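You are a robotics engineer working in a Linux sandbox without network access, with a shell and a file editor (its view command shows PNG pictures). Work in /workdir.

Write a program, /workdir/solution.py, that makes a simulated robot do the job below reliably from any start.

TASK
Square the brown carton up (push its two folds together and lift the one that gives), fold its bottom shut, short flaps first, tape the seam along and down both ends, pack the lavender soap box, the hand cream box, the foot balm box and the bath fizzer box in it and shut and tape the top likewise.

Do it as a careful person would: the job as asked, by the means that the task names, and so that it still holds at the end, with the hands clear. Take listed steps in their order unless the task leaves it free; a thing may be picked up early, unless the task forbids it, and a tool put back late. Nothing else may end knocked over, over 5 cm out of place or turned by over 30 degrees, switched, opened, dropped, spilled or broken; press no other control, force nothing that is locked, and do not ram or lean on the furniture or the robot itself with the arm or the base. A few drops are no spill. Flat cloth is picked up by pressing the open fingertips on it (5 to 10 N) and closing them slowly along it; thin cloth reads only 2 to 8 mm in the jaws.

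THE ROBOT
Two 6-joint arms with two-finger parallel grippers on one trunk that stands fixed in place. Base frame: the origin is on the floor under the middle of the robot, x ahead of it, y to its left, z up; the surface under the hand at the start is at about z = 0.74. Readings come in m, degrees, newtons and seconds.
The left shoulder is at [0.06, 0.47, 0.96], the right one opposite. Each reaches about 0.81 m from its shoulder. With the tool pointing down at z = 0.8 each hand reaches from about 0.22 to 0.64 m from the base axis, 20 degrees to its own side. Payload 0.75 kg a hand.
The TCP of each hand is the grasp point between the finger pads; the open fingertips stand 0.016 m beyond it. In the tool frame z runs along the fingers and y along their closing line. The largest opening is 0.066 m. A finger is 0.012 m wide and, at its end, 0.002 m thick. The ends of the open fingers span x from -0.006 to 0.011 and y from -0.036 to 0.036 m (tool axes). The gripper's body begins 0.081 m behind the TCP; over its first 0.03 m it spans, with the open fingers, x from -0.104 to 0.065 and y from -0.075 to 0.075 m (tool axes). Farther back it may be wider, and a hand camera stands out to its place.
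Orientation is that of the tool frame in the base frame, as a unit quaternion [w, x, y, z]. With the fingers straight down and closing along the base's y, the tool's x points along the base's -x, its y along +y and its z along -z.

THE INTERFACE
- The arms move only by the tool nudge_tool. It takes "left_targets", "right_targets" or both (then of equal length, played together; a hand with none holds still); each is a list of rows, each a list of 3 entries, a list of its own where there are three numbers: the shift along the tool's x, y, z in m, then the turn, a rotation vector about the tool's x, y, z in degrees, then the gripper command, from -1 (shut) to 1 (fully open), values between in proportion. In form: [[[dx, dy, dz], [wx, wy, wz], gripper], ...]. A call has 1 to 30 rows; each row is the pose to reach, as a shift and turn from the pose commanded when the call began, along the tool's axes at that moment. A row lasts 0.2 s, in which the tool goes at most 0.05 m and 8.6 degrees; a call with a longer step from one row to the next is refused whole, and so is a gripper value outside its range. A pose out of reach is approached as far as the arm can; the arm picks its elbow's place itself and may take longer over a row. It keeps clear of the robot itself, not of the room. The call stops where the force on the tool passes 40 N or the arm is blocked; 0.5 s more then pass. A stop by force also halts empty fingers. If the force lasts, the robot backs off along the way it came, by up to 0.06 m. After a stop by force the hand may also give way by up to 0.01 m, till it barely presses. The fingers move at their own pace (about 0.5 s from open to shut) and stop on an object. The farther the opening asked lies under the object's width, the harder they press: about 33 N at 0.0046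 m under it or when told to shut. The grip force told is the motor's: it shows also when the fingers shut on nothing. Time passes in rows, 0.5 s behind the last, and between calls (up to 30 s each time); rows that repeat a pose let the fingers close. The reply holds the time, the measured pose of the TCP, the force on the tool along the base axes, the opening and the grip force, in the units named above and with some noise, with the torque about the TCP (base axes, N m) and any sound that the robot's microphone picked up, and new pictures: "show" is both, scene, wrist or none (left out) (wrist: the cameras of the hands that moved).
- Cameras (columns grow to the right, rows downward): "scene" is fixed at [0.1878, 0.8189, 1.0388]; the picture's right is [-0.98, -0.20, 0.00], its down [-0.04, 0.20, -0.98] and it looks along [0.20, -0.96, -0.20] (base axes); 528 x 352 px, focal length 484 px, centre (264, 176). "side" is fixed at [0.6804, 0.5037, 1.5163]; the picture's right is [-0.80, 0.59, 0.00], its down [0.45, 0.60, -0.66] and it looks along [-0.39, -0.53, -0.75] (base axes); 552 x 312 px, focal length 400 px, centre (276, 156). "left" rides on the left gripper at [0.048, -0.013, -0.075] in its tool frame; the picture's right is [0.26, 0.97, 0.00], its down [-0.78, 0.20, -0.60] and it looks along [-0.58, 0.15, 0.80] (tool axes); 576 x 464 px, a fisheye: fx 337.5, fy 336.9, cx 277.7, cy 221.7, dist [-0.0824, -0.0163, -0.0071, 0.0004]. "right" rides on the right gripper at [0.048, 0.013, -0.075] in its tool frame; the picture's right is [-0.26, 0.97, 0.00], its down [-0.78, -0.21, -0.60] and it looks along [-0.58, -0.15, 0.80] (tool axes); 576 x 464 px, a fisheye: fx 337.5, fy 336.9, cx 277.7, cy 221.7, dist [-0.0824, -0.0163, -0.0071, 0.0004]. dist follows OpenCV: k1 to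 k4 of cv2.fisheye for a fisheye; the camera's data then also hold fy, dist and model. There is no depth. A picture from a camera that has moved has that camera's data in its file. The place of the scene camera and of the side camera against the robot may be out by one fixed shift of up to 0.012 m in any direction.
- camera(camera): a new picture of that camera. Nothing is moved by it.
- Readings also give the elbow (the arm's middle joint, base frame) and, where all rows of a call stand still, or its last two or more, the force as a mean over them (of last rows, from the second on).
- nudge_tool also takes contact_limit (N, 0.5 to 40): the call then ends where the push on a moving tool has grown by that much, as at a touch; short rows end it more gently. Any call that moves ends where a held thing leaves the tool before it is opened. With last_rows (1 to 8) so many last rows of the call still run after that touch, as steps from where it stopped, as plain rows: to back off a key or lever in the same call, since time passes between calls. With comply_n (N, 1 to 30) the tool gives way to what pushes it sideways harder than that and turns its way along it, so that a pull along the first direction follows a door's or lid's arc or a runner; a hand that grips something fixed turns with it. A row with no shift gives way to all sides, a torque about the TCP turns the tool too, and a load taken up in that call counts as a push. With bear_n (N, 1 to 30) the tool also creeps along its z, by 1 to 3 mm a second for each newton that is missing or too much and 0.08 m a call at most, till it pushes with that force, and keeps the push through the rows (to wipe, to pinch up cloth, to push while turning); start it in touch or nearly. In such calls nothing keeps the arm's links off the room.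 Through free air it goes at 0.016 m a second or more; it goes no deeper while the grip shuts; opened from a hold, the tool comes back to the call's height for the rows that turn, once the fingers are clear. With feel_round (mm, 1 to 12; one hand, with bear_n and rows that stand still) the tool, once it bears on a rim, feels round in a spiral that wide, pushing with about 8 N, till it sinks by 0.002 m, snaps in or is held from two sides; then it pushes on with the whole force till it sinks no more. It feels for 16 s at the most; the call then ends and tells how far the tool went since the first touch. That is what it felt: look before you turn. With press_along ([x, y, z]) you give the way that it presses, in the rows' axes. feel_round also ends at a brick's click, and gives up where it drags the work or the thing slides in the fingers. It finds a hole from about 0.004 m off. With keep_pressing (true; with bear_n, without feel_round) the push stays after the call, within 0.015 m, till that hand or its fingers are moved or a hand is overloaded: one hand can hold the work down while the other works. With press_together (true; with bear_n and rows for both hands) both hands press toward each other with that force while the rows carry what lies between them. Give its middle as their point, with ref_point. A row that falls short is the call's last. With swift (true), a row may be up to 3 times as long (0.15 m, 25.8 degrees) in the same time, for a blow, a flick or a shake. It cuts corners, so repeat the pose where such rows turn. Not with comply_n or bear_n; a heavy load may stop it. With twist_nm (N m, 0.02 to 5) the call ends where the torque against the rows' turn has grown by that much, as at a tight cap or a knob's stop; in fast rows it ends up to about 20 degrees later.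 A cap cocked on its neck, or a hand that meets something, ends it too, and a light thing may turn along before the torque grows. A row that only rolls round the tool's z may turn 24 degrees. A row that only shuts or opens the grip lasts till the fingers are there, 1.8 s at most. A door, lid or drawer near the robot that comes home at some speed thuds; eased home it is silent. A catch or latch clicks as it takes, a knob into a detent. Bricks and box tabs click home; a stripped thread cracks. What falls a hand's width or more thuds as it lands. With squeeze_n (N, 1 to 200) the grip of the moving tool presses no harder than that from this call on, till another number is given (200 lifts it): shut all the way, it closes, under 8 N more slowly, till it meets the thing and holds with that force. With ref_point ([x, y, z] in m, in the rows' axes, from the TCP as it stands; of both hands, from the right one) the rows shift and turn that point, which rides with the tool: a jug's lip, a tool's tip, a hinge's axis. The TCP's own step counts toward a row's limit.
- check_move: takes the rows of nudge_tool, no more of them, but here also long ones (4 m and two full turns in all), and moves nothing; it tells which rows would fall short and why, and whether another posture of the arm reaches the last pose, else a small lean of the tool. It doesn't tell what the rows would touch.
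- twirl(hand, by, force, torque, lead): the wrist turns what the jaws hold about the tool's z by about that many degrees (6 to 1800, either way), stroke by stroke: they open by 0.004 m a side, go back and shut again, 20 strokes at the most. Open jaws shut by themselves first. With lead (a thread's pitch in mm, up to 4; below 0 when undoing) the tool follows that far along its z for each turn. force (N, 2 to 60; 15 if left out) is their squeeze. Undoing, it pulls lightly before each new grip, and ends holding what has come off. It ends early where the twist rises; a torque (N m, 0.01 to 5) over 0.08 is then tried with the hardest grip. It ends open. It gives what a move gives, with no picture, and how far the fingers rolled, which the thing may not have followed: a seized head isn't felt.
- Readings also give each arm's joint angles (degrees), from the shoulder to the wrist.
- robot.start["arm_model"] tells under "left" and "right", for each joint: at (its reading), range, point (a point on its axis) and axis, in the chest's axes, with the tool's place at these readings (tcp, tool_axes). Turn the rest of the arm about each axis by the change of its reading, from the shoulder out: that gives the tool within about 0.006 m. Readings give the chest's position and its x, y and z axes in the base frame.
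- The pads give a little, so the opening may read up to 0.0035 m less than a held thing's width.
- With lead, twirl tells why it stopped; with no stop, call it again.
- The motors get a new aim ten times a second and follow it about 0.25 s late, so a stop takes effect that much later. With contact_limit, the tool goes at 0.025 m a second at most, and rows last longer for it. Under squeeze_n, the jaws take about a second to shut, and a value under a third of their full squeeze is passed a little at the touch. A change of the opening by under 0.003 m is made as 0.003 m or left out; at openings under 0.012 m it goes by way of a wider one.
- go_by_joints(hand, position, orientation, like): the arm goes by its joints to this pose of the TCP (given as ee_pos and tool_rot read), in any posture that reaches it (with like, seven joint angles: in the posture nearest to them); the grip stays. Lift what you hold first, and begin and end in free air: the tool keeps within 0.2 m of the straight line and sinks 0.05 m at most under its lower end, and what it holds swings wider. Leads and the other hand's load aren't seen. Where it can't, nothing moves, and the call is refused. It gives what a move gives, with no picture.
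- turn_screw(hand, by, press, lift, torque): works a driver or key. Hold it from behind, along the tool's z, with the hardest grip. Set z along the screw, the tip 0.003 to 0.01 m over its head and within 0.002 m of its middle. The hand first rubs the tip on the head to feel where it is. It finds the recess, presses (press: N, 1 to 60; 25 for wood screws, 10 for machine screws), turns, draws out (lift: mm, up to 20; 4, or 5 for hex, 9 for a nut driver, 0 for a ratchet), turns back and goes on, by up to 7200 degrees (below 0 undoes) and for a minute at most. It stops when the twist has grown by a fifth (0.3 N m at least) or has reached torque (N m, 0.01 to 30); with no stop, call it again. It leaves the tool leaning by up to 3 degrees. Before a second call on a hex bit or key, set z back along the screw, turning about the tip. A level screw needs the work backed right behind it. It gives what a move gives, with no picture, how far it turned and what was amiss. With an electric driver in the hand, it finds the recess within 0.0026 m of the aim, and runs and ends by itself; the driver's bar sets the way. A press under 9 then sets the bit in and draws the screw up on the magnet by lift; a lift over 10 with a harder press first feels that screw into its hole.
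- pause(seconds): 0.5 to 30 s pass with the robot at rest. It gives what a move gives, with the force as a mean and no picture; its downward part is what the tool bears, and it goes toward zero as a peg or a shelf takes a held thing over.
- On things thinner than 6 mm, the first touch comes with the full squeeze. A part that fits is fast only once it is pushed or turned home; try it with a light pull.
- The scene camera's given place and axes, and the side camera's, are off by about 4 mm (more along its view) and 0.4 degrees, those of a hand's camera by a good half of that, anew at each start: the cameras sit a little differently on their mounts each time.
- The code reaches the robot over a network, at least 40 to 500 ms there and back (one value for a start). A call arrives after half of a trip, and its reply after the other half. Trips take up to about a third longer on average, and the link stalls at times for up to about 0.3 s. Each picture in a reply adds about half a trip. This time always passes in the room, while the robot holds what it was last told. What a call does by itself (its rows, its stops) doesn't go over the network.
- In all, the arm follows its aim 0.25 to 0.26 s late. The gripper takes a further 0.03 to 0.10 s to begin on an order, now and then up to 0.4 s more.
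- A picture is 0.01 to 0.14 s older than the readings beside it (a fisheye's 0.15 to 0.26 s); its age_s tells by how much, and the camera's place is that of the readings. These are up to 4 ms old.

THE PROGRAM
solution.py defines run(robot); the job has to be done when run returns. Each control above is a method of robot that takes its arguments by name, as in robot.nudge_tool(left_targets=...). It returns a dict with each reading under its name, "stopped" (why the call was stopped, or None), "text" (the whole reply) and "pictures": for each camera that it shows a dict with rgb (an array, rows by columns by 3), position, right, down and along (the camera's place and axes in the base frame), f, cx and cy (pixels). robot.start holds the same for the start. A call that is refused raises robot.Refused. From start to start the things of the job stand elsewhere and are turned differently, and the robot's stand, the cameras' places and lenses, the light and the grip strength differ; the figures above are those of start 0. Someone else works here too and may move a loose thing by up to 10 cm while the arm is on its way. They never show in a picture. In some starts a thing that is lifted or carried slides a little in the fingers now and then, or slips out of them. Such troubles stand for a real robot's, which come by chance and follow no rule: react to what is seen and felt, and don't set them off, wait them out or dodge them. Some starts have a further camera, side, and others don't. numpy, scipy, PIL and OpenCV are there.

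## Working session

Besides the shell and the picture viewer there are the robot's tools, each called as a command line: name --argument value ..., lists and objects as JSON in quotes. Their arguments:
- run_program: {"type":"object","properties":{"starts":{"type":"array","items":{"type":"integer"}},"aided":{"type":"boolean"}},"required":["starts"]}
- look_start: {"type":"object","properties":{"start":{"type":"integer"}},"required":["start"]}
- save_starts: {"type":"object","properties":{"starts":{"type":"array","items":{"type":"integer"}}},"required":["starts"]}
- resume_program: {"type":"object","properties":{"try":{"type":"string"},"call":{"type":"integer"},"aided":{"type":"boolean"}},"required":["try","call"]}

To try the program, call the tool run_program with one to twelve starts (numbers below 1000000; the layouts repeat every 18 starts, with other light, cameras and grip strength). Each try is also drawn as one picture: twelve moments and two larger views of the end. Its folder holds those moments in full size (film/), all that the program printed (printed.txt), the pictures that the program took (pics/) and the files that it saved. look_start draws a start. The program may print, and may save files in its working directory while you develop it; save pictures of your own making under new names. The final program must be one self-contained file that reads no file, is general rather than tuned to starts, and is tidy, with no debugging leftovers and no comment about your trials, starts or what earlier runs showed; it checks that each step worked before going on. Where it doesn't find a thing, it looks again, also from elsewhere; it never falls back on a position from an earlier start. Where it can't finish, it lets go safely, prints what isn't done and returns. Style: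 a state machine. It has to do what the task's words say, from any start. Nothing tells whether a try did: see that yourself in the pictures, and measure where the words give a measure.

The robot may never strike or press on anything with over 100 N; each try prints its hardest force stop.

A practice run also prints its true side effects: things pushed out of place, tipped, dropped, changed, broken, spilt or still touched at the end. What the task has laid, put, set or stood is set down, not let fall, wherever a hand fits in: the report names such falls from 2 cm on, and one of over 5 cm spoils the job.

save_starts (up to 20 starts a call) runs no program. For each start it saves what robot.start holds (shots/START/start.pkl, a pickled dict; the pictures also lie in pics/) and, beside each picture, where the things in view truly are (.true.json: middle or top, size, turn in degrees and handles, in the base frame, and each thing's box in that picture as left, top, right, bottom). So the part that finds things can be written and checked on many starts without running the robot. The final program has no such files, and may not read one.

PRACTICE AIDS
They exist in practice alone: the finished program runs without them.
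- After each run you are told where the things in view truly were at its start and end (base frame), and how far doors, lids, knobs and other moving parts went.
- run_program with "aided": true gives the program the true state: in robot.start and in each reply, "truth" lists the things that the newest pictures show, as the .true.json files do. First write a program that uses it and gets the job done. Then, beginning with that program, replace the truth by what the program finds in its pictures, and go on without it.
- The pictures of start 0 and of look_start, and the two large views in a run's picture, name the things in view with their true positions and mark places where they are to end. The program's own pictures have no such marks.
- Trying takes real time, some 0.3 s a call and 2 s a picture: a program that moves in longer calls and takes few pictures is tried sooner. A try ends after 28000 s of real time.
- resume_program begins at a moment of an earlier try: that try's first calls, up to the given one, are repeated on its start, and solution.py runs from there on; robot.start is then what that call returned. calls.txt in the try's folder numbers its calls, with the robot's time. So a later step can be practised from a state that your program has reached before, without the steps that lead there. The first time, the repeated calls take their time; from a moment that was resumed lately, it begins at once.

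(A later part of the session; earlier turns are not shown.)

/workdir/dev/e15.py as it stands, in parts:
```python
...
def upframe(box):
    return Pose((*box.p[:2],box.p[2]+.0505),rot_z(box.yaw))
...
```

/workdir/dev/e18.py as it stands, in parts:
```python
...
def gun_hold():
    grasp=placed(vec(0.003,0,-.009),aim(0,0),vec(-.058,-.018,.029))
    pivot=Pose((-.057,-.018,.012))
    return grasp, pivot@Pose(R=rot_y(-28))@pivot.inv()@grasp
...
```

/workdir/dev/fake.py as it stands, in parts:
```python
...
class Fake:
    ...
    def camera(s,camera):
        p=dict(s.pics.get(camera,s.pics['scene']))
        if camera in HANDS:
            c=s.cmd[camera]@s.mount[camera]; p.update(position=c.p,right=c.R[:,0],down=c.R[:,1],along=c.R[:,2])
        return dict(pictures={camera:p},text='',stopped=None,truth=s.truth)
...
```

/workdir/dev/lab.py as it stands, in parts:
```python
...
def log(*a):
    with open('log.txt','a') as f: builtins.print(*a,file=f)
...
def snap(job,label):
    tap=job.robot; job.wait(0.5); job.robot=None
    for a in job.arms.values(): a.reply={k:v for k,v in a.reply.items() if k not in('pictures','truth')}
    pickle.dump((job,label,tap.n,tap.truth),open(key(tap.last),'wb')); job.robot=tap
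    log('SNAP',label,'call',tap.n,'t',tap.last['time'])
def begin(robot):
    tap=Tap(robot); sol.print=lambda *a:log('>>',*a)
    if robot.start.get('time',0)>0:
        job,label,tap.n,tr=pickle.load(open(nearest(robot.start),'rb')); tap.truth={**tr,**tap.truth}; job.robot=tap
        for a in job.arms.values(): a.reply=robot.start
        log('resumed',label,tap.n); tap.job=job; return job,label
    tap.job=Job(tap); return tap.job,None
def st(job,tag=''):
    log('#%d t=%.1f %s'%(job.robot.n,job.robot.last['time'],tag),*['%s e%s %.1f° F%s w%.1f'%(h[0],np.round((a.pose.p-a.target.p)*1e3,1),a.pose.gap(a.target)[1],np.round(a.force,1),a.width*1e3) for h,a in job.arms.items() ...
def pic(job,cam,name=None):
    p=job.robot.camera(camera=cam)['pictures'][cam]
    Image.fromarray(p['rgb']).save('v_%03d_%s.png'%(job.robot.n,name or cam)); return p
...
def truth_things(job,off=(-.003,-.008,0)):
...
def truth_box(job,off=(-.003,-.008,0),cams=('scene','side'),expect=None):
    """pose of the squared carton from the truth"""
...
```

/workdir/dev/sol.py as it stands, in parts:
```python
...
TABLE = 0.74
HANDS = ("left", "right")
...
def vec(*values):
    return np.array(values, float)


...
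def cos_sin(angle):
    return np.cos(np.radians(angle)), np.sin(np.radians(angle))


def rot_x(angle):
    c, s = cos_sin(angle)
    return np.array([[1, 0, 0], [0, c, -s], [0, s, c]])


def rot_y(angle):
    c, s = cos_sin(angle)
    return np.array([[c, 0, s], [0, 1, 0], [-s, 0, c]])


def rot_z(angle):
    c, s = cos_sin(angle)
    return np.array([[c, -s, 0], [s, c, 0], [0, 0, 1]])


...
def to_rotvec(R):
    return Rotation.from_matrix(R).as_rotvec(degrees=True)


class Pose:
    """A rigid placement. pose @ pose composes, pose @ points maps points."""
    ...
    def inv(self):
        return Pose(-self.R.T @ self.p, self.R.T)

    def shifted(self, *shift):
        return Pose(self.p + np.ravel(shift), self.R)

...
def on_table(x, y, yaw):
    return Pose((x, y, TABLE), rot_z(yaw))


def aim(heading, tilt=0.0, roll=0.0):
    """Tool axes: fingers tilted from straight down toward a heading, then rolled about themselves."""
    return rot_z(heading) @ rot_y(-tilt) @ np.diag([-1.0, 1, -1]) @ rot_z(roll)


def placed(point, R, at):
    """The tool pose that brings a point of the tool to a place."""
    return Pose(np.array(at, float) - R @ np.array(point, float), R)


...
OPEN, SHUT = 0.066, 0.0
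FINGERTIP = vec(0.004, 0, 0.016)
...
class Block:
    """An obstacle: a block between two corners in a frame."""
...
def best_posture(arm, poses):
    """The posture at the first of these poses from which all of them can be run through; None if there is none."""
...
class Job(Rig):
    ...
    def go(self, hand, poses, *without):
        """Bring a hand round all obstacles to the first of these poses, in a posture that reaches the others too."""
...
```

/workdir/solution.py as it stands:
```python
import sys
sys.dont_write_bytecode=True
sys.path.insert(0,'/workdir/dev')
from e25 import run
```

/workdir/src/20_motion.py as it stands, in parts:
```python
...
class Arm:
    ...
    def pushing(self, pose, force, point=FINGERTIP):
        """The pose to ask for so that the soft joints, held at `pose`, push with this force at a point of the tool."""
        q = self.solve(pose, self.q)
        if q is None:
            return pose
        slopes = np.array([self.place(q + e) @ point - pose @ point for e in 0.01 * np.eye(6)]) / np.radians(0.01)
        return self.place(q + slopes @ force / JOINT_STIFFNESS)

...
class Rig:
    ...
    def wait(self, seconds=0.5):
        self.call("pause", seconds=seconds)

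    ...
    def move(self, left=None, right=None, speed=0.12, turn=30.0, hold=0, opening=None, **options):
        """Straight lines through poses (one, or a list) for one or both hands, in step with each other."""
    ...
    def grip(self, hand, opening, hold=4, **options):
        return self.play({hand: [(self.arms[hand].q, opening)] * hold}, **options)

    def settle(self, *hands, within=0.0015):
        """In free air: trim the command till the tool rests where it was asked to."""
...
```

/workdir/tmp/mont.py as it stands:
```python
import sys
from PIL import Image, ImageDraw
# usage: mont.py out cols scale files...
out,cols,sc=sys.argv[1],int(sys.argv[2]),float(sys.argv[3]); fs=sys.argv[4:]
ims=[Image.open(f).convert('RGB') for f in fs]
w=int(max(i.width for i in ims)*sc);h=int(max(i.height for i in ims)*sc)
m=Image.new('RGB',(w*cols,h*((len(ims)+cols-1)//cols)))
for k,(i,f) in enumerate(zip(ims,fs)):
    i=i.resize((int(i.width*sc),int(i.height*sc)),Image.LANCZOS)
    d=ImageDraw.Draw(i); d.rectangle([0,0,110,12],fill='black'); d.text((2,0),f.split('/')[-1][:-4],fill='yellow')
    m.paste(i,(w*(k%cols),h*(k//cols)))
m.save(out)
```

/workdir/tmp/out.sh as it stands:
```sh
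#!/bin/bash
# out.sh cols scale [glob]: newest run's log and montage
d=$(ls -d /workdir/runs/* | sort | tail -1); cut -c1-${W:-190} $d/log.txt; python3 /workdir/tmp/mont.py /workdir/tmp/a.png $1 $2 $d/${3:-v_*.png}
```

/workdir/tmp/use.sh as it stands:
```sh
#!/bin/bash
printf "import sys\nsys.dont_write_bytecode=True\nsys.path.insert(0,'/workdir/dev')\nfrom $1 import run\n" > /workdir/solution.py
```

View /workdir/tmp/a.png

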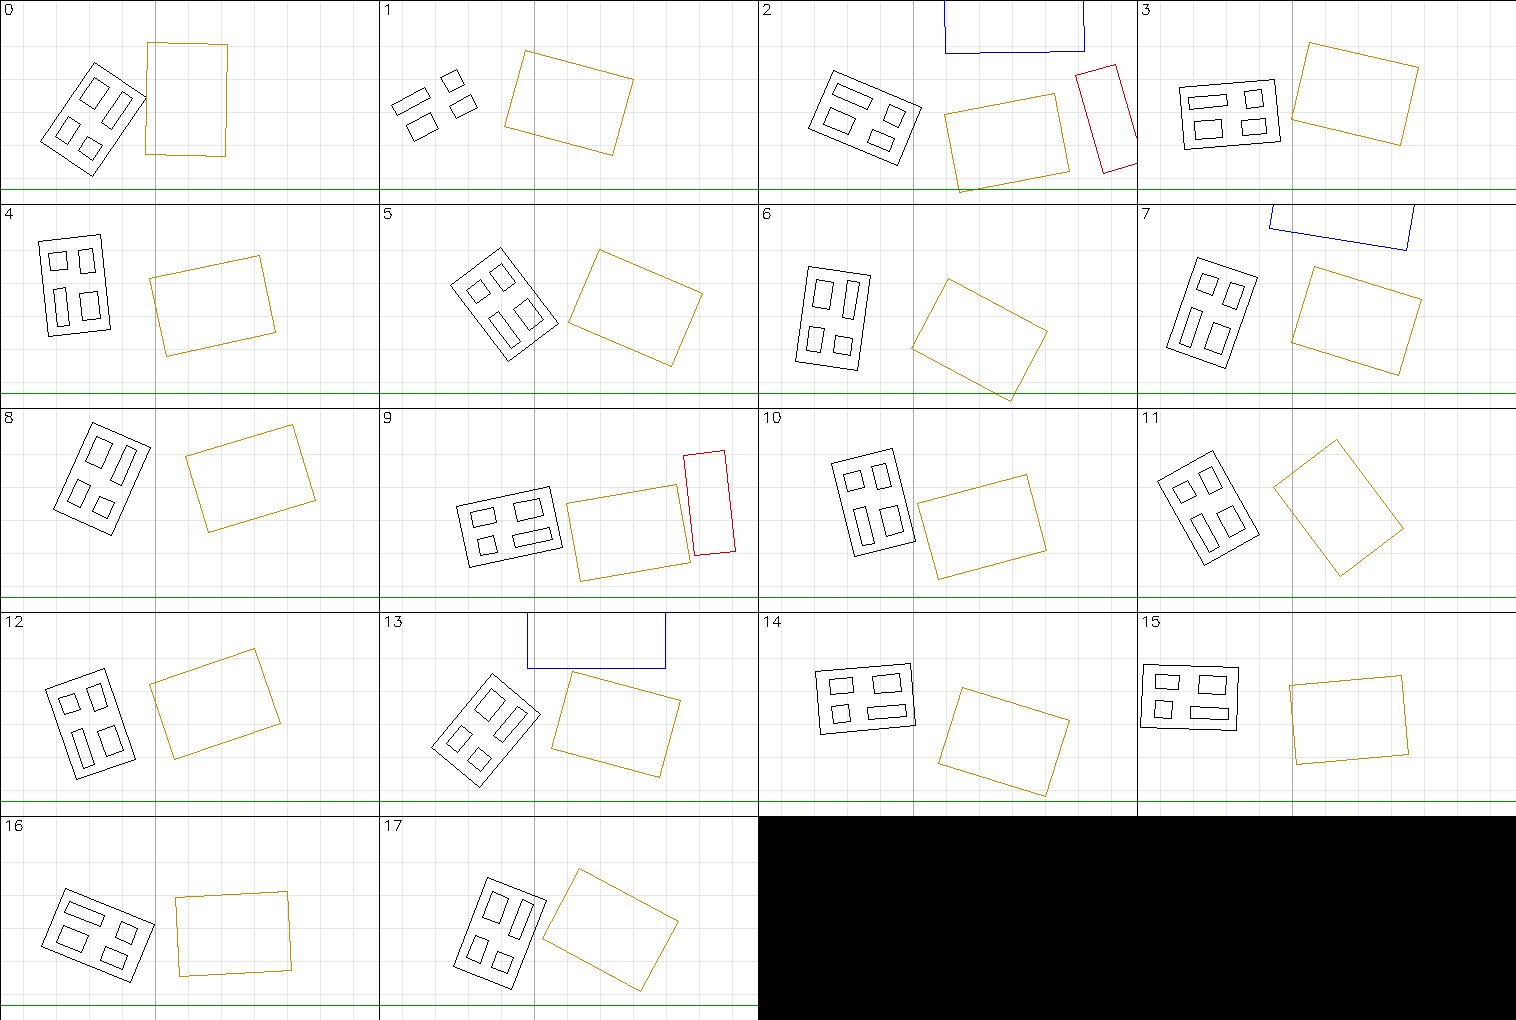

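```bash
cd /workdir; cat dev/e11.py dev/e12.py dev/e14.py dev/e15.py dev/e17.py dev/e18.py; cut -c1-170 runs/031_start1/log.txt | grep -v "^   !" | head -50
```

```text
from lab import *
END=vec(.004,0,.016)
def run(robot):
    s,label=begin(robot); truth_things(s)
    F=s.flat; y=F.yaw; s.things['carton']=[Block(F,(-.1,-.121,0),(.24,.121,.013))]
    RL=aim(y,41,-90); RR=aim(y+180,36,0); PL=vec(.004,np.sign(RL[2,1])*.002,.016); PR=vec(-.002,0,.016)
    L=lambda x,z,f=(0,0,0):s.left.pushing(placed(PL,RL,F@vec(x,0,z)),F.R@vec(*f))
    Rr=lambda x,z,f=(0,0,0):s.right.pushing(placed(PR,RR,F@vec(x,0,z)),F.R@vec(*f))
    tipR=lambda:F.inv()@(s.right.pose@PR); tipL=lambda:F.inv()@(s.left.pose@PL)
    def S(tag,look=True):
        st(s,tag); log('    tips',tipL()*1e3,tipR()*1e3,'span %.1f'%(1e3*np.linalg.norm(tipR()-tipL())))
        if look: carton(s,('scene',),tag)
    s.grip('left',SHUT,1)
    s.go('left',L(-.107,.03)); s.go('right',Rr(.246,.03)); s.settle('left','right')
    s.move(left=L(-.107,.0025,(0,0,-4)),right=Rr(.246,.007,(0,0,-7)),speed=.025); S('down',False)
    s.move(left=L(-.090,.0025,(10,0,-4)),right=Rr(.246,.007,(-3,0,-7)),speed=.02); S('touch'); pic(s,'right')
    a=tipL()[0]; b=tipR()[0]
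    for f,z in ((9,.025),(13,.03),(17,.03),(21,.03),(25,.03)):
        s.move(left=L(a,.0025,(max(f*.7,10),0,-5)),right=Rr(b-.001,z,(-f,0,-.08*f)),speed=.03,hold=1); S('f%d'%f)
        if s.robot.truth['brown carton left wall']['now']>6: break
        if tipR()[0]-tipL()[0]<.325: return
    else: return
    def arc(th,f):
        c,sn=cos_sin(th); B=vec(.2+.14*c,0,.14*sn); u=unit(B)
        return Rr(a+.2+.14*c,.0035+.14*sn,-f*u)
    for th in (25,45,65,90):
        s.move(left=L(a,.0025,(f*.5,0,-4)),right=arc(th,f),speed=.04); S('th%d'%th)
    pic(s,'right')
    snap(s,'popped')
from lab import *
END=vec(.004,0,.016)
def grasp_pose(box,side,roll,raise_,offset,gap):
    """hand at the end wall; side -1 = left wall. roll about box x (0: bracket toward box -y)"""
    R0=np.array([[0,1,0],[0,0,-side],[-side,0,0]],float).T   # tool x, y, z in box frame
    R=rot_x(roll)@R0@rot_y(raise_)
    return box@placed(END,R,vec(side*(.1035+.006*abs(cos_sin(raise_)[1])+gap),*offset))
def run(robot):
    s,label=begin(robot); truth_things(s)
    F=s.flat; y=F.yaw
    RL=aim(y,41,-90); RR=aim(y+180,36,0); PL=vec(.004,np.sign(RL[2,1])*.002,.016); PR=vec(-.002,0,.016)
    tipR=lambda:F.inv()@(s.right.pose@PR); tipL=lambda:F.inv()@(s.left.pose@PL)
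    Rr=lambda x,z,f=(0,0,0):s.right.pushing(placed(PR,RR,F@vec(x,0,z)),F.R@vec(*f))
    def S(tag,look=True):
        st(s,tag); log('    tips',tipL()*1e3,tipR()*1e3)
        if look: carton(s,('scene',),tag)
    a=tipL()[0]
    def arc(th,fx,fz):
        c,sn=cos_sin(th); return Rr(a+.2+.14*c,.0045+.14*sn,(-fx,0,-fz))
    s.move(right=[arc(t,2,1) for t in (75,60,45,33)]+[arc(33,0,0).shifted(F.R@vec(.03,0,.05))],left=placed(PL,RL,F@vec(a,0,-.003)),speed=.06); S('sprung')
    RV=aim(y+180,22,90); PV=vec(.004,np.sign(RV[2,1])*.034,.016); PR=PV; RR=RV
    def cage(th,fx,fz,back=0,up=0):
        c,sn=cos_sin(th); ahead=np.interp(th,(68,90,135),(.071,.058,.034))
        return s.right.pushing(placed(PV,RV,F@vec(a+.2+.14*c-ahead+back,0,.007+.14*sn+up)),F.R@vec(-fx,0,-fz))
    s.move(right=cage(40,0,0,.025,.05)); s.move(right=cage(40,0,0,.02,.005),speed=.06); S('caged')
    s.move(left=s.left.pushing(placed(PL,RL,F@vec(a,0,.0025)),F.R@vec(5,0,-4)),right=[cage(t,7,3) for t in (45,58,70,82)]+[cage(94,8,5),cage(94,7,18)],speed=.06); S('94')
    s.move(left=[placed(PL,RL,F@vec(a-d,0,z)) for d,z in ((.02,.015),(.06,.09),(.17,.25))],speed=.15); S('alone')
    mid=tipR()[0]; side=tipR()[1]
    def round_(th,fx,fz):
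        c,sn=cos_sin(th); return s.right.pushing(placed(PV,RV,F@vec(mid+.14*c,side,.007+.14*sn)),F.R@vec(-fx,0,-fz))
    s.move(right=[round_(100,5,18),round_(112,3,16)],speed=.05); S('112')
    for k in range(3):
        th=180-np.degrees(np.arcsin(min(1,(tipR()[2]-.007)/.14))); log('felt',th)
        if th>132: break
        if th>104: mid=tipR()[0]-.14*cos_sin(th)[0]
        s.move(right=[round_(t,1,12) for t in np.linspace(max(th,112),136,4)[1:]],speed=.05); S('135')
    s.wait(4); mid=tipR()[0]-.14*cos_sin(th)[0]
    s.move(right=[round_(t,0,2) for t in (125,112,100,88)]+[round_(86,0,0).shifted(0,0,.06)],speed=.05)
    s.box=truth_box(s); snap(s,'turn')
    if abs(s.robot.truth['brown carton left wall']['now']-90)>12: return
    box=s.box; s.things['carton']=[Block(box,(-.104,-.074,-.121),(.104,.074,.121))]
    off=(-.012,0)
    def hands(b,gap,f=0): return [s.arms[h].pushing(grasp_pose(b,sd,40,35,off,gap),-sd*f*b.R[:,0]) for h,sd in zip(HANDS,(-1,1))]
    def turned(a,lift):
        R=rot_z(wrap(-88-box.yaw)*a/90)@box.R@rot_x(-a); c=np.array([(0,y,z) for y in (-.0735,.0735) for z in (-.121,.121)])@R.T
        return Pose((*(box.p[:2]+(vec(.39,-.08)-box.p[:2])*a/90),TABLE-c[:,2].min()+lift),R)
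    log('ends up',(box.R@rot_x(-90))[2])
    way=[turned(a,.025) for a in range(0,91,10)]+[turned(90,-.002)]
    for i,h in enumerate(HANDS): s.go(h,[hands(box,.03)[i]]+[hands(b,0)[i] for b in way])
    s.settle('left','right'); s.move(*hands(box,0,6),speed=.03,hold=1); st(s,'squeezed'); pic(s,'scene')
    s.move(*[[hands(b,0,6)[i] for b in way[:6]] for i in (0,1)],speed=.06,turn=20); st(s,'half'); truth_box(s,cams=('scene',))
    s.move(*[[hands(b,0,6)[i] for b in way[6:]] for i in (0,1)],speed=.06,turn=20); st(s,'down'); truth_box(s,cams=('scene',))
    s.move(*hands(way[-1],.04),speed=.04); s.box=truth_box(s); snap(s,'flaps')
from lab import *
def pinch_pose(box,a,depth=0.0,x=0.):
    c,sn=cos_sin(a); z=vec(-sn,0,c); xx=vec(c,0,sn)
    return box@Pose((x,-.0717,-.111+depth),np.array([xx,np.cross(z,xx),z]).T)
def run(robot):
    s,label=begin(robot); truth_things(s)
    box=s.box; s.things['carton']=[Block(box,(-.104,-.074,-.121),(.104,.074,.121))]
    s.grip('left',OPEN,1)
    T=lambda d,z,f=0:s.right.pushing(placed(FINGERTIP,aim(box.yaw+180,20,90),box@vec(0.03,-.0735-z,d)),vec(0,0,-f))
    s.go('right',T(0,.03)); s.settle('right'); s.move(right=T(0,0,7),speed=.03); st(s,'on top')
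    s.move(right=T(-.03,0,7),speed=.03); st(s,'dragged'); s.move(right=T(-.03,.05)); box=truth_box(s)
    s.things['carton']=[Block(box,(-.104,-.074,-.121),(.104,.074,.121))]
    hold=box.inv()@pinch_pose(box,32)
    def turned(a,lift):
        R=rot_z(wrap(-90-box.yaw)*a/90)@box.R@rot_x(-a); c=np.array([(0,y,z) for y in (-.0735,.0735) for z in (-.121,.121)])@R.T
        return Pose((*(box.p[:2]+(vec(.38,-.10)-box.p[:2])*a/90),TABLE-c[:,2].min()+lift),R)
    way=[turned(a,.015) for a in range(10,91,10)]+[turned(90,-.002)]
    s.grip('right',.04,1)
    s.go('right',[box@hold@Pose((0,0,-.05)),box@hold]+[b@hold for b in way]); s.settle('right'); log(s.right.q)
    s.move(right=box@hold,speed=.05); s.settle('right'); pic(s,'right'); s.grip('right',SHUT,4); st(s,'pinched')
    for part in (way[:3],way[3:6],way[6:9],way[9:]):
        s.move(right=[b@hold for b in part],speed=.08,turn=25); st(s); t=truth_box(s,cams=('scene',)); b=part[-1]
        log('    off',(b.inv()@t).p*1e3,to_rotvec((b.inv()@t).R),s.right.q)
    s.grip('right',.04,3); s.move(right=s.right.target@Pose((0,0,-.06)),speed=.06); s.box=truth_box(s); snap(s,'flaps')
from lab import *
def upframe(box):
    return Pose((*box.p[:2],box.p[2]+.0505),rot_z(box.yaw))
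def run(robot):
    s,label=begin(robot); truth_things(s)
    box=s.box; s.things['carton']=[Block(box,(-.104,-.074,-.121),(.104,.074,.121))]
    U=upframe(box); y=U.yaw
    s.move(right=s.right.target.shifted(0,0,.03),opening=SHUT); s.grip('left',SHUT,1)
    def short(h,th,r,out=0.):
        sd=-1 if h=='left' else 1; c,sn=cos_sin(th)
        return placed(FINGERTIP,aim(y+(180 if sd>0 else 0),20,90*sd),U@vec(sd*(.1-r*sn+(.004+out)*c),0,-.0035+r*c+(.003+out)*sn))
    def both(way,**k): s.move(*[[short(h,*w) for w in way] for h in HANDS],**k)
    for h in HANDS: s.go(h,[short(h,0,.05,.03),short(h,90,.04),short(h,135,.03)]); log(h,s.arms[h].q)
    s.settle(*HANDS)
    def T(tag): st(s,tag); truth_box(s,cams=('scene','side'))
    both([(0,.05),(15,.05),(30,.05)],speed=.04); T('30')
    both([(50,.05),(70,.045),(90,.04)],speed=.05); T('90')
    both([(60,.045),(30,.05),(10,.05,.01)],speed=.06); T('back')
    both([(30,.05),(60,.045),(90,.04)],speed=.06); s.wait(30); T('90 held')
    both([(60,.045),(30,.05),(10,.05,.01)],speed=.06); T('back')
    both([(30,.05),(60,.045),(90,.035),(115,.03),(140,.03)],speed=.05); T('140')
    both([(115,.03),(90,.035),(60,.05),(30,.08)],speed=.06); T('back'); s.wait(10); T('later')
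    s.box=truth_box(s); snap(s,'long')
from lab import *
from e15 import upframe
def run(robot):
    s,label=begin(robot); truth_things(s)
    box=s.box; s.things['carton']=[Block(box,(-.104,-.074,-.121),(.104,.074,.121))]
    U=upframe(box); y=U.yaw
    def at(h,w,z,f=0):
        sd=-1 if h=='left' else 1
        return s.arms[h].pushing(placed(FINGERTIP,aim(y+(180 if sd>0 else 0),6,90*sd),U@vec(sd*(.107-w/2+max(0,w-.054)),0,z)),vec(0,0,-f))
    def both(*a,**k): s.move(*[at(h,*a) for h in HANDS],**k)
    def T(tag): st(s,tag); truth_box(s,cams=('scene','side'))
    both(.066,.05,opening=OPEN,hold=3); s.settle(*HANDS)
    both(.066,0,4,speed=.05); both(.06,-.026,5,speed=.04,opening=.06); T('down')
    for w in (.045,.032,.022,.014,.008):
        both(w,-.026,5,opening=w,hold=3,speed=.04,squeeze_n=25); T('w%g'%w)
        if s.left.width>w+.006 and s.right.width>w+.006: break
    both(.066,-.02,opening=OPEN,hold=2); both(.066,.045,speed=.06); T('back')
    s.box=truth_box(s); snap(s,'long')
from lab import *
from e15 import upframe
from e14 import pinch_pose
def gun_hold():
    grasp=placed(vec(0.003,0,-.009),aim(0,0),vec(-.058,-.018,.029))
    pivot=Pose((-.057,-.018,.012))
    return grasp, pivot@Pose(R=rot_y(-28))@pivot.inv()@grasp
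def run(robot):
    s,label=begin(robot); truth_things(s)
    box=s.box; s.things['carton']=[Block(box,(-.104,-.074,-.121),(.104,.074,.121))]
    s.move(left=s.left.target.shifted(-.02,.15,.05),right=s.right.target.shifted(0,0,.05),opening=.04)
    hold=box.inv()@pinch_pose(box,15)
    way=[Pose(box.p+(vec(.37,-.05,box.p[2])-box.p)*t+(0,0,.008*(0<t<1)),rot_z(wrap(-180-box.yaw)*t)@box.R) for t in np.linspace(0,1,7)]
    s.go('right',[box@hold@Pose((0,0,-.04)),box@hold]+[b@hold for b in way]); s.settle('right')
    s.move(right=box@hold,speed=.05); s.grip('right',SHUT,4); s.move(right=[b@hold for b in way],speed=.08,turn=25,hold=1)
    s.grip('right',.04,3); s.move(right=s.right.target@Pose((0,0,-.06)),speed=.06); box=truth_box(s,expect=way[-1])
    s.things['carton']=[Block(box,(-.104,-.074,-.121),(.104,.074,.121))]
    U=upframe(box); y=U.yaw
    def long_(h,th,r,out=0.,f=0):
        sd=-1 if h=='left' else 1; c,sn=cos_sin(th)
        return s.arms[h].pushing(placed(FINGERTIP,aim(y-sd*90,42,0),U@vec(0,sd*(.07-r*sn+(.008+out)*c),r*c+(.0075+out)*sn)),-f*U.R@vec(0,sd*c,sn))
    def both(way,**k): s.move(*[[long_(h,*w) for w in way] for h in HANDS],**k)
    for h in HANDS: s.grip(h,SHUT,1); s.go(h,[long_(h,0,.055,.03),long_(h,90,.045)]); log(h,s.arms[h].q)
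    s.settle(*HANDS)
    def T(tag): st(s,tag); truth_box(s,cams=('scene','side'))
    both([(0,.055),(15,.055,0,2),(35,.055,0,3)],speed=.04); T('35')
    both([(60,.05,0,5),(90,.045,0,8)],speed=.05); T('90')
    both([(90,.045,0,16)],speed=.05); s.wait(10); T('hard')
    both([(60,.05),(30,.055),(10,.06,.02)],speed=.06); s.move(*[s.arms[h].target.shifted(0,.05*sd,.06) for h,sd in zip(HANDS,(1,-1))]); T('back')
    s.box=truth_box(s); snap(s,'tape')
resumed long 162
#169 t=357.2 down l e[ 2.1  0.2 12.8] 1.2° F[-2.9  3.4  2.9] w59.8 r e[1.9 0.8 2. ] 0.4° F[0.5 0.2 4.7] w60.1
   box#171 [ 0.377 -0.099  0.861] yaw -91.7 up [ 0.001 -0.003 -1.   ] rms 1.3 bbf=0 btf=2 bw=92 fbf=1 lbf=111 ltf=0 lw=87 rbf=120 rtf=0 rw=87
#172 t=359.8 w0.045 l e[-1.  -2.8  9.8] 1.2° F[ 5.9 -9.8  2.3] w45.1 r e[-1.3  3.5 -0.5] 0.3° F[3.6 3.5 3.6] w45.3
   box#174 [ 0.375 -0.099  0.861] yaw -91.4 up [ 0.001 -0.002 -1.   ] rms 1.2 bbf=0 btf=0 bw=92 fbf=1 lbf=118 ltf=0 lw=87 rbf=127 rtf=0 rw=87
#175 t=362.6 w0.032 l e[ 0.  -0.9 19.5] 2.3° F[ 1.9 -4.3  1.8] w31.7 r e[ 0.4 -1.1  0.7] 0.1° F[0.4 0.5 0.6] w31.2
   box#177 [ 0.372 -0.099  0.861] yaw -90.7 up [ 0.001 -0.002 -1.   ] rms 1.0 bbf=0 btf=0 bw=91 fbf=1 lbf=126 ltf=0 lw=88 rbf=138 rtf=0 rw=88
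#178 t=365.3 w0.022 l e[ 0.  -0.8 19.3] 2.3° F[ 2.1 -2.1  0.6] w21.6 r e[ 0.7 -1.5  0.6] 0.3° F[ 0.7 -0.1  2. ] w22.9
   box#180 [ 0.373 -0.099  0.861] yaw -90.3 up [ 0.001 -0.002 -1.   ] rms 1.1 bbf=0 btf=0 bw=91 fbf=1 lbf=139 ltf=0 lw=88 rbf=150 rtf=0 rw=88
#181 t=367.9 w0.014 l e[-0.1 -0.8 19. ] 2.2° F[ 2.1 -3.6  1.4] w13.2 r e[ 0.7 -1.5  0.6] 0.3° F[-0.5  1.2  1.4] w15.4
   box#183 [ 0.37  -0.1    0.861] yaw -90.1 up [ 0.001 -0.003 -1.   ] rms 1.3 bbf=0 btf=0 bw=92 fbf=1 lbf=155 ltf=0 lw=87 rbf=161 rtf=0 rw=87
#184 t=370.2 w0.008 l e[-0.1 -0.5 18.9] 2.2° F[ 2.8 -2.9  1.1] w10.1 r e[ 0.7 -1.5  0.5] 0.3° F[-2.9 -1.7 -1.5] w7.7
   box#186 [ 0.371 -0.101  0.862] yaw -89.8 up [ 0.004 -0.003 -1.   ] rms 1.4 bbf=0 btf=1 bw=92 fbf=1 lbf=164 ltf=0 lw=87 rbf=172 rtf=0 rw=87
#188 t=374.9 back l e[-1.1  1.8 13.9] 1.4° F[-5.9  8.8 -2.6] w66.0 r e[ 2.3  0.6 -8.3] 1.3° F[ 1.1  0.6 -3.2] w66.0
   box#190 [ 0.373 -0.102  0.861] yaw -90.0 up [ 0.002 -0.003 -1.   ] rms 1.4 bbf=0 btf=1 bw=92 fbf=1 lbf=107 ltf=0 lw=87 rbf=107 rtf=0 rw=87
   box#192 [ 0.373 -0.102  0.861] yaw -90.0 up [ 0.002 -0.003 -1.   ] rms 1.4 bbf=0 btf=1 bw=92 fbf=1 lbf=107 ltf=0 lw=87 rbf=107 rtf=0 rw=87
SNAP long call 193 t 378.3
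```

```bash
cd /workdir; cat > dev/e26.py <<'F'
from lab import *
from e15 import upframe
def run(robot):
    s,label=begin(robot); truth_things(s); s.robot.verbose=False
    box=s.box; s.things['carton']=[Block(box,(-.104,-.074,-.121),(.104,.074,.121))]
    U=upframe(box); y=U.yaw
    def at(h,w,z,f=0):
        sd=-1 if h=='left' else 1
        return s.arms[h].pushing(placed(FINGERTIP,aim(y+(180 if sd>0 else 0),6,90*sd),U@vec(sd*(.107-w/2+max(0,w-.054)),0,z)),vec(0,0,-f))
    def both(*a,**k): s.move(*[at(h,*a) for h in HANDS],**k)
    def T(tag):
        s.robot.camera(camera='side'); t=s.robot.truth; log(tag,'t=%.0f'%s.robot.last['time'],[t[n]['now'] if n in s.robot.fresh else None for n in ('brown carton left bottom flap','brown carton right bottom flap')],'w %.0f %.0f'%(s.left.width*1e3,s.right.width*1e3))
    both(.066,.05,opening=OPEN,hold=3); s.settle(*HANDS)
    for w,hold in ((.03,2),(.03,60),(.023,2),(.023,60)):
        both(.066,0,4,speed=.05); both(.06,-.026,5,speed=.04,opening=.06)
        both(w,-.026,5,opening=w,hold=3,speed=.04,squeeze_n=25); both(w,-.026,5,opening=w,hold=2)
        for k in range(max(1,hold//30)): s.wait(min(hold,30))
        T('held %d'%hold)
        both(.066,-.02,opening=OPEN,hold=2); both(.066,.045,speed=.08); T(' back')
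        for d in (5,10,30): s.wait(d); T('   later')
    s.box=truth_box(s); snap(s,'long')
F
python3 dev/fake.py e26 346.5 | tail -3; tmp/use.sh e26
```

```text
dry run ok, 345 s
```

resume_program --try "029_start1" --call 162 --aided true

```text
start 1: the program ran to its end; ended at 724 s after 70 calls; force stops 0; side effects: none; picture: runs/042_start1/film.png
truly, at the start (base frame, m): brown carton middle [0.446, -0.038, 0.742], turned -105.0 degrees; lavender soap box middle [0.355, 0.338, 0.759], turned -62.0 degrees; brown carton inside top [0.403, -0.027, 0.813], turned -105.0 degrees; hand cream box middle [0.432, 0.373, 0.761], turned -62.0 degrees; foot balm box middle [0.416, 0.214, 0.758], turned -62.0 degrees; bath fizzer box middle [0.494, 0.247, 0.769], turned -62.0 degrees; brown carton left bottom flap middle [0.374, 0.012, 0.748], turned to 0.0 degrees (shut 90.0, open 0.0); brown carton front bottom flap middle [0.362, -0.016, 0.742], turned to 0.0 degrees (shut 90.0, open 0.0); brown carton left wall middle [0.454, -0.009, 0.748], turned to 2.0 degrees (shut 90.0, open 0.0); brown carton back bottom flap middle [0.327, -0.152, 0.751], turned to 0.0 degrees (shut 90.0, open 0.0); brown carton back wall middle [0.41, -0.174, 0.751], turned to 178.0 degrees (shut 90.0, open 0.0); brown carton right bottom flap middle [0.323, -0.182, 0.744], turned to -0.0 degrees (shut 90.0, open 0.0); brown carton left top flap middle [0.533, -0.03, 0.748], turned to 0.0 degrees (shut 90.0, open 0.0); brown carton front top flap middle [0.529, -0.06, 0.742], turned to 0.0 degrees (shut 90.0, open 0.0); brown carton right wall middle [0.402, -0.203, 0.744], turned to 2.0 degrees (shut 90.0, open 0.0); brown carton back top flap middle [0.494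, -0.196, 0.751], turned to 0.0 degrees (shut 90.0, open 0.0)
truly, at the end (base frame, m): brown carton middle [0.3, -0.1, 0.861], turned -91.0 degrees; lavender soap box middle [0.355, 0.338, 0.759], turned -62.0 degrees; brown carton inside top [0.371, -0.101, 0.906], turned -91.0 degrees; hand cream box middle [0.432, 0.373, 0.761], turned -62.0 degrees; foot balm box middle [0.416, 0.214, 0.758], turned -62.0 degrees; bath fizzer box middle [0.494, 0.247, 0.769], turned -62.0 degrees; brown carton right bottom flap middle [0.37, -0.169, 0.906], turned to 93.9 degrees (shut 90.0, open 0.0); brown carton left bottom flap middle [0.372, -0.036, 0.917], turned to 76.6 degrees (shut 90.0, open 0.0); brown carton back bottom flap middle [0.443, -0.106, 0.948], turned to -0.3 degrees (shut 90.0, open 0.0); brown carton right wall middle [0.369, -0.205, 0.861], turned to 88.6 degrees (shut 90.0, open 0.0); brown carton front bottom flap middle [0.3, -0.1, 0.948], turned to 1.0 degrees (shut 90.0, open 0.0); brown carton left wall middle [0.374, -0.001, 0.861], turned to 88.6 degrees (shut 90.0, open 0.0); brown carton back wall middle [0.443, -0.106, 0.861], turned to 91.4 degrees (shut 90.0, open 0.0); brown carton right top flap middle [0.369, -0.205, 0.779], turned to 0.0 degrees (shut 90.0, open 0.0); brown carton left top flap middle [0.374, -0.001, 0.779], turned to -0.0 degrees (shut 90.0, open 0.0); brown carton back top flap middle [0.443, -0.106, 0.775], turned to -0.1 degrees (shut 90.0, open 0.0)
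truly, parts that move: brown carton left bottom flap turns from 90 (shut) to 0 (open) degrees: 0 at the start, 0 to 132.2 on the way, 76.6 at the end; brown carton front bottom flap turns from 90 (shut) to 0 (open) degrees: 0 at the start, 0 to 1.4 on the way, 1 at the end; brown carton left wall turns from 90 (shut) to 0 (open) degrees: 2 at the start, 2 to 135 on the way, 88.6 at the end; brown carton back bottom flap turns from 90 (shut) to 0 (open) degrees: 0 at the start, -1.4 to 2.7 on the way, -0.3 at the end; brown carton back wall turns from 90 (shut) to 0 (open) degrees: 178 at the start, 45 to 178 on the way, 91.4 at the end; brown carton right bottom flap turns from 90 (shut) to 0 (open) degrees: -0 at the start, -0 to 156.4 on the way, 93.9 at the end; brown carton left top flap turns from 90 (shut) to 0 (open) degrees: 0 at the start, 0 to 0 on the way, -0 at the end; brown carton front top flap turns from 90 (shut) to 0 (open) degrees: 0 at the start, 0 to 0.9 on the way, 0.9 at the end
```

```bash
cd /workdir; W=150 tmp/out.sh 3 1
```

```text
resumed long 162
held 2 t=363 [123.8, 141.2] w 29 29
 back t=367 [72.3, 83.2] w 66 66
   later t=373 [72.3, 83.2] w 66 66
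   later t=384 [72.3, 83.2] w 66 66
   later t=416 [72.3, 83.2] w 66 66
held 60 t=484 [112.1, 140.5] w 29 29
 back t=488 [72.5, 87.2] w 66 66
   later t=494 [72.5, 87.2] w 66 66
   later t=506 [72.5, 87.2] w 66 66
   later t=537 [72.5, 87.2] w 66 66
held 2 t=547 [124.8, 156.4] w 23 22
 back t=551 [74.6, 93.9] w 66 66
   later t=557 [74.6, 93.9] w 66 66
   later t=568 [74.6, 93.9] w 66 66
   later t=600 [74.6, 93.9] w 66 66
held 60 t=669 [116.7, 151.3] w 24 22
 back t=672 [76.6, 93.9] w 66 66
   later t=678 [76.6, 93.9] w 66 66
   later t=690 [76.6, 93.9] w 66 66
   later t=721 [76.6, 93.9] w 66 66
   box#231 [ 0.369 -0.111  0.861] yaw -91.7 up [ 0.001 -0.002 -1.   ] rms 1.0 bbf=0 btf=0 bw=91 fbf=1 lbf=76 ltf=0 lw=88 rbf=93 rtf=0 rw=88
SNAP long call 232 t 723.8
```

```bash
cd /workdir
cat > dev/e27.py <<'F'
from lab import *
from e18 import gun_hold
def run(robot):
    s,label=begin(robot); truth_things(s); del s.things['tape gun']; s.robot.verbose=False
    box=truth_box(s,expect=Pose((.353,-.047,.861),rot_z(180)@rot_x(180))); s.things['carton']=[Block(box,(-.104,-.074,-.054),(.104,.074,.121))]
    G=on_table(.47-.003,-.43-.008,0); grasp,hold=gun_hold(); T=G@grasp
    s.go('right',[T.shifted(0,0,.14),T]); s.settle('right'); s.move(right=T,speed=.05,hold=1); st(s,'down'); s.grip('right',OPEN,3); s.right.load=np.zeros((0,3))
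    s.move(right=T.shifted(0,0,.1)); pic(s,'side'); log(s.robot.truth['tape gun']); snap(s,'flip')
F
cat > dev/e28.py <<'F'
from lab import *
import e27
def squeeze_pose(arm,box,side,tilt,gap,f):
    R=np.array([(0,0,-1),(side,0,0),(0,-side,0)],float).T
    R[:,1]=np.cross(R[:,2],R[:,0])
    tip=vec(.004+.006*np.clip(-tilt/10,-1,1),0,.016)
    return arm.pushing(box@placed(tip,R@rot_y(tilt),vec(0,side*(.0735+gap),.004)),-side*f*box.R[:,1])
def run(robot):
    s,label=begin(robot); truth_things(s); s.robot.verbose=False
    if label!='flip':
        del s.things['tape gun']
        box=truth_box(s,expect=Pose((.353,-.047,.861),rot_z(180)@rot_x(180))); s.things['carton']=[Block(box,(-.104,-.074,-.054),(.104,.074,.121))]
        G=on_table(.47-.003,-.43-.008,0); grasp,hold=e27.gun_hold(); T=G@grasp
        s.go('right',[T.shifted(0,0,.14),T]); s.settle('right'); s.move(right=T,speed=.05,hold=1); st(s,'down'); s.grip('right',OPEN,3); s.right.load=np.zeros((0,3))
        s.move(right=T.shifted(0,0,.1)); pic(s,'side'); log(s.robot.truth['tape gun']); s.box=box; snap(s,'flip')
    box=s.box; s.things['carton']=[Block(box,(-.104,-.074,-.054),(.104,.074,.121))]
    corners=np.array([(x,0,z) for x in (-.1035,.1035) for z in (-.054,.121)])
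    def turned(a,lift,sense):
        R=box.R@rot_y(sense*a); return Pose((*box.p[:2],TABLE-(corners@R.T)[:,2].min()+lift),R)
    side={h:np.sign(box.R[1,1])*k for h,k in zip(HANDS,(1,-1))}
    def hand(h,a,lift,sense,gap=0,f=0): return squeeze_pose(s.arms[h],turned(a,lift,sense),side[h],-30*cos_sin(a)[0],gap,f)
    angles=range(0,181,10)
    for sense in (1,-1):
        ok=[best_posture(s.arms[h],[hand(h,a,.015,sense) for a in angles]) for h in HANDS]; log(sense,ok,hand('left',0,0,sense).R[:,2])
        if all(q is not None for q in ok): break
    for h in HANDS: s.go(h,[hand(h,0,0,sense,.03)]+[hand(h,a,.015,sense) for a in angles])
    s.settle(*HANDS); F=8
    def both(way,**k): s.move(*[[hand(h,*w[:2],sense,*w[2:]) for w in way] for h in HANDS],**k)
    both([(0,0,0,0),(0,0,0,F)],speed=.03,hold=1); st(s,'squeezed')
    for part in (angles[:1],angles[1:5],angles[5:10],angles[10:14],angles[14:]):
        both([(a,.02,0,F) for a in part],speed=.08,turn=25); st(s); b=turned(part[-1],.02,sense); t=truth_box(s,cams=('scene',),expect=b)
        log('    off',(b.inv()@t).p*1e3,to_rotvec((b.inv()@t).R))
    both([(180,-.002,0,F)],speed=.04,hold=1); st(s,'down'); both([(180,0,.04,0)],speed=.05); s.box=truth_box(s,expect=turned(180,0,sense)); snap(s,'pack')
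F
python3 dev/fake.py e28 603.2 | tail -3; tmp/use.sh e28; cat dev/fake.py | head -60
```

```text
dry run ok, 60 s
"""kinematic dry run: python3 dev/fake.py <module> <snap time prefix | startN>"""
import sys,glob,pickle,os,importlib
sys.dont_write_bytecode=True
sys.path.insert(0,'/workdir/dev')
from sol import *
import lab
class Fake:
    class Refused(Exception): pass
    def __init__(s,which):
        base=pickle.load(open('/workdir/shots/%s/start.pkl'%(which[5:] if which.startswith('start') else 1),'rb')); s.pics=base['pictures']; s.truth=[]
        if which.startswith('start'):
            s.r=dict(base); j=Rig.__new__(Rig); j.arms={h:Arm(h,base) for h in HANDS}
        else:
            f=max(glob.glob('/workdir/snaps/%s_*'%which),key=os.path.getmtime); j,_,_,tr=pickle.load(open(f,'rb')); s.r=dict(j.arms['left'].reply); s.truth=list(tr.values())
        s.cmd={h:a.sent for h,a in j.arms.items()}; s.q={h:a.read_joints() for h,a in j.arms.items()}
        s.mount={h:Arm(h,base).read_pose().inv()@camera_pose(base['pictures'][h]) for h in HANDS}
        s.start=dict(s.r,truth=s.truth)
    def reply(s):
        for h in HANDS:
            x,y,z,w=Rotation.from_matrix(s.cmd[h].R).as_quat(); s.r[h+'_ee_pos']=s.cmd[h].p.tolist(); s.r[h+'_tool_rot']=[w,x,y,z]
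            s.r[h+'_joint angles']=np.insert(s.q[h]*JOINT_SIGN[h],2,0).tolist()
        return dict(s.r,stopped=None,text='',pictures={})
    def nudge_tool(s,**kw):
        for h in HANDS:
            rows=kw.get(h+'_targets')
            if not rows: continue
            assert len(rows)<=30
            p0=last=s.cmd[h]
            for sh,rv,g in rows:
                p=p0@Pose(sh,from_rotvec(rv)); d,a=last.gap(p)
                if d>.05 or a>8.6: raise s.Refused('step %.3f %.1f'%(d,a))
                q=inverse(h,p,s.q[h])
                if q is not None:
                    if np.abs(q-s.q[h]).max()>25: print('JOINT JUMP',h,np.round(s.q[h]),np.round(q))
                    s.q[h]=q
                last=p
            s.cmd[h]=last; s.r[h+'_width']=max((g+1)*.033,0); n=len(rows)
        s.r['time']+=.2*n+.7; return s.reply()
    def pause(s,seconds): s.r['time']+=seconds; return s.reply()
    def go_by_joints(s,hand,position,orientation,like=None):
        w,x,y,z=orientation; s.cmd[hand]=Pose(position,Rotation.from_quat([x,y,z,w]).as_matrix())
        s.q[hand]=inverse(hand,s.cmd[hand],np.delete(like,2)*JOINT_SIGN[hand]); return s.reply()
    def camera(s,camera):
        p=dict(s.pics.get(camera,s.pics['scene']))
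        if camera in HANDS:
            c=s.cmd[camera]@s.mount[camera]; p.update(position=c.p,right=c.R[:,0],down=c.R[:,1],along=c.R[:,2])
        return dict(pictures={camera:p},text='',stopped=None,truth=s.truth)
if __name__=='__main__':
    os.makedirs('/tmp/fake',exist_ok=True); os.chdir('/tmp/fake'); open('log.txt','w').close()
    lab.snap=lambda *a:None
    m=importlib.import_module(sys.argv[1]); m.snap=lab.snap
    f=Fake(sys.argv[2]); t0=f.r['time']; m.run(f); print('dry run ok, %.0f s'%(f.r['time']-t0))
```

resume_program --try "039_start1" --call 314 --aided true

```text
start 1: the program ran to its end; ended at 674 s after 32 calls; force stops 0; side effects: none; picture: runs/043_start1/film.png
truly, at the start (base frame, m): brown carton middle [0.446, -0.038, 0.742], turned -105.0 degrees; lavender soap box middle [0.355, 0.338, 0.759], turned -62.0 degrees; brown carton inside top [0.403, -0.027, 0.813], turned -105.0 degrees; hand cream box middle [0.432, 0.373, 0.761], turned -62.0 degrees; foot balm box middle [0.416, 0.214, 0.758], turned -62.0 degrees; bath fizzer box middle [0.494, 0.247, 0.769], turned -62.0 degrees; brown carton left bottom flap middle [0.374, 0.012, 0.748], turned to 0.0 degrees (shut 90.0, open 0.0); brown carton front bottom flap middle [0.362, -0.016, 0.742], turned to 0.0 degrees (shut 90.0, open 0.0); brown carton left wall middle [0.454, -0.009, 0.748], turned to 2.0 degrees (shut 90.0, open 0.0); brown carton back bottom flap middle [0.327, -0.152, 0.751], turned to 0.0 degrees (shut 90.0, open 0.0); brown carton back wall middle [0.41, -0.174, 0.751], turned to 178.0 degrees (shut 90.0, open 0.0); brown carton right bottom flap middle [0.323, -0.182, 0.744], turned to -0.0 degrees (shut 90.0, open 0.0); brown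 carton left top flap middle [0.533, -0.03, 0.748], turned to 0.0 degrees (shut 90.0, open 0.0); brown carton front top flap middle [0.529, -0.06, 0.742], turned to 0.0 degrees (shut 90.0, open 0.0); brown carton right wall middle [0.402, -0.203, 0.744], turned to 2.0 degrees (shut 90.0, open 0.0); brown carton back top flap middle [0.494, -0.196, 0.751], turned to 0.0 degrees (shut 90.0, open 0.0)
truly, at the end (base frame, m): brown carton middle [0.363, 0.039, 0.861], turned -179.0 degrees; lavender soap box middle [0.355, 0.338, 0.759], turned -62.0 degrees; brown carton inside top [0.364, -0.033, 0.906], turned -179.0 degrees; hand cream box middle [0.432, 0.373, 0.761], turned -62.0 degrees; foot balm box middle [0.416, 0.214, 0.758], turned -62.0 degrees; bath fizzer box middle [0.494, 0.247, 0.769], turned -62.0 degrees; brown carton front top flap middle [0.363, 0.039, 0.775], turned to -0.2 degrees (shut 90.0, open 0.0); brown carton back top flap middle [0.362, -0.104, 0.775], turned to 0.6 degrees (shut 90.0, open 0.0); brown carton back wall middle [0.362, -0.105, 0.861], turned to 91.1 degrees (shut 90.0, open 0.0); brown carton back bottom flap middle [0.362, -0.069, 0.912], turned to 90.6 degrees (shut 90.0, open 0.0); brown carton front bottom flap middle [0.364, 0.003, 0.912], turned to 90.9 degrees (shut 90.0, open 0.0); brown carton right top flap middle [0.261, -0.034, 0.779], turned to 0.0 degrees (shut 90.0, open 0.0); brown carton left top flap middle [0.465, -0.032, 0.779], turned to -0.0 degrees (shut 90.0, open 0.0); brown carton right wall middle [0.261, -0.034, 0.861], turned to 88.9 degrees (shut 90.0, open 0.0); brown carton right bottom flap middle [0.296, -0.034, 0.903], turned to 98.2 degrees (shut 90.0, open 0.0); brown carton left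 wall middle [0.465, -0.032, 0.861], turned to 88.9 degrees (shut 90.0, open 0.0)
truly, parts that move: brown carton left bottom flap turns from 90 (shut) to 0 (open) degrees: 0 at the start, 0 to 0 on the way, 0 at the end; brown carton front bottom flap turns from 90 (shut) to 0 (open) degrees: 0 at the start, 0 to 91 on the way, 90.9 at the end; brown carton left wall turns from 90 (shut) to 0 (open) degrees: 2 at the start, 2 to 88.9 on the way, 88.9 at the end; brown carton back bottom flap turns from 90 (shut) to 0 (open) degrees: 0 at the start, 0 to 90.7 on the way, 90.6 at the end; brown carton back wall turns from 90 (shut) to 0 (open) degrees: 178 at the start, 91.1 to 178 on the way, 91.1 at the end; brown carton right bottom flap turns from 90 (shut) to 0 (open) degrees: -0 at the start, -0 to 98.6 on the way, 98.2 at the end; brown carton left top flap turns from 90 (shut) to 0 (open) degrees: 0 at the start, 0 to 0 on the way, -0 at the end; brown carton front top flap turns from 90 (shut) to 0 (open) degrees: 0 at the start, -0.2 to 2.2 on the way, -0.2 at the end
```

```bash
cd /workdir; W=170 tmp/out.sh 4 0.7 'v_*scene.png'
```

```text
resumed taped 314
   box#316 [ 0.356 -0.039  0.861] yaw -179.9 up [-0.004  0.002 -1.   ] rms 0.9 bbf=90 btf=0 bw=91 fbf=91 ftf=1 ltf=0 lw=88 rbf=98 rw=88
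#319 t=619.0 down l e[ 2.   1.3 16.4] 2.0° F[ 2.  -2.1 -1. ] w66.0 r e[0.6 0.8 0.3] 0.4° F[ 1.  -0.6  1.7] w20.0
{'name': 'tape gun', 'centre': [0.477, -0.429, 0.769], 'size': [0.307, 0.125, 0.058], 'yaw': -1.0, 'tilt': 0, 'foot_top_z': [0.74, 0.798], 'handles': [[0.384, -0.445, 0.7
SNAP flip call 323 t 624.4
1 [array([-40.87 ,  25.146, 115.461,  79.4  , -41.512, 134.155]), array([  27.975,   23.841,  119.531,  -87.845,  -50.   , -136.829])] [ 0.004 -0.865 -0.501]
#331 t=649.9 squeezed l e[ 9.2 10.5 -5.6] 2.0° F[-1.2  8.9  0.3] w66.0 r e[  8.3 -12.3  -4.4] 2.1° F[ -1.1 -11.1  -0.4] w65.6
#332 t=651.3  l e[ 8.8 10.6 -8.3] 1.8° F[ 0.9  6.2 -4.4] w66.0 r e[  7.7 -11.8  -6.8] 2.1° F[ 0.  -7.4 -3.3] w65.6
   box#333 [ 0.356 -0.039  0.861] yaw -179.8 up [-0.002  0.003 -1.   ] rms 0.9 bbf=90 bw=91 fbf=91 ftf=1 ltf=0 lw=88 rbf=98 rtf=0 rw=88
    off [ 0.156  0.113 20.099] [-0.112  0.121 -0.103]
#334 t=655.1  l e[ 8.8  9.8 -5.1] 1.4° F[-2.9 12.1  3. ] w66.0 r e[  9.2 -11.   -3.5] 1.8° F[ -3.5 -10.2   1.5] w65.6
   box#335 [ 0.351 -0.04   0.879] yaw -180.0 up [ 0.199 -0.    -0.98 ] rms 0.9 bbf=90 btf=0 bw=91 fbf=91 ftf=1 ltf=0 lw=88 rbf=98 rtf=0 rw=88
    off [-22.001  -0.592  34.578] [  0.027 -28.26    0.151]
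#336 t=659.4  l e[17.4  9.1  5.4] 2.6° F[1.7 8.7 7.1] w64.5 r e[ 18.7 -11.5   6.7] 3.2° F[ 2.  -8.   6.6] w64.2
   box#337 [ 0.341 -0.04   0.861] yaw -179.4 up [-0.003  0.003 -1.   ] rms 1.0 bbf=90 bw=91 fbf=90 ftf=0 ltf=0 lw=88 rbf=98 rtf=0 rw=88
    off [-2.598 -1.062 15.642] [  0.292 -89.895  -0.401]
#338 t=663.2  l e[14.2  9.9 -2.4] 2.3° F[ 1.8  6.8 -0.8] w66.0 r e[ 15.6 -13.1  -0.7] 3.0° F[ 1.6 -8.5 -1.1] w66.0
   box#339 [ 0.356 -0.041  0.868] yaw 179.9 up [ 0.065  0.002 -0.998] rms 0.9 bbf=90 btf=0 bw=91 fbf=90 ftf=0 ltf=0 lw=88 rbf=98 rtf=0 rw=88
    off [-5.098 -1.679 -3.92 ] [  -0.356 -126.039    0.086]
#340 t=667.6  l e[ 8.9 11.9 -6.7] 2.1° F[-3.8 12.4  2.2] w66.0 r e[  9.1 -13.1  -4.1] 2.1° F[ -2.8 -11.    2.8] w65.6
   box#341 [ 0.359 -0.04   0.861] yaw -179.7 up [-0.003  0.003 -1.   ] rms 1.0 bbf=90 bw=91 fbf=90 ftf=0 ltf=0 lw=88 rbf=98 rtf=0 rw=88
    off [ 2.334 -0.787 46.899] [   0.18  -179.921   -0.171]
#342 t=669.8 down l e[10.9 10.6  5.8] 1.6° F[-9.6 26.4 20.9] w66.0 r e[ 11.  -13.9   8.4] 2.3° F[ -9.8 -26.2  22.5] w66.0
   box#345 [ 0.359 -0.041  0.861] yaw -179.9 up [ 0.001  0.    -1.   ] rms 0.9 bbf=90 btf=0 bw=91 fbf=90 ftf=0 lw=88 rbf=98 rtf=0 rw=88
SNAP pack call 346 t 674.2
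```

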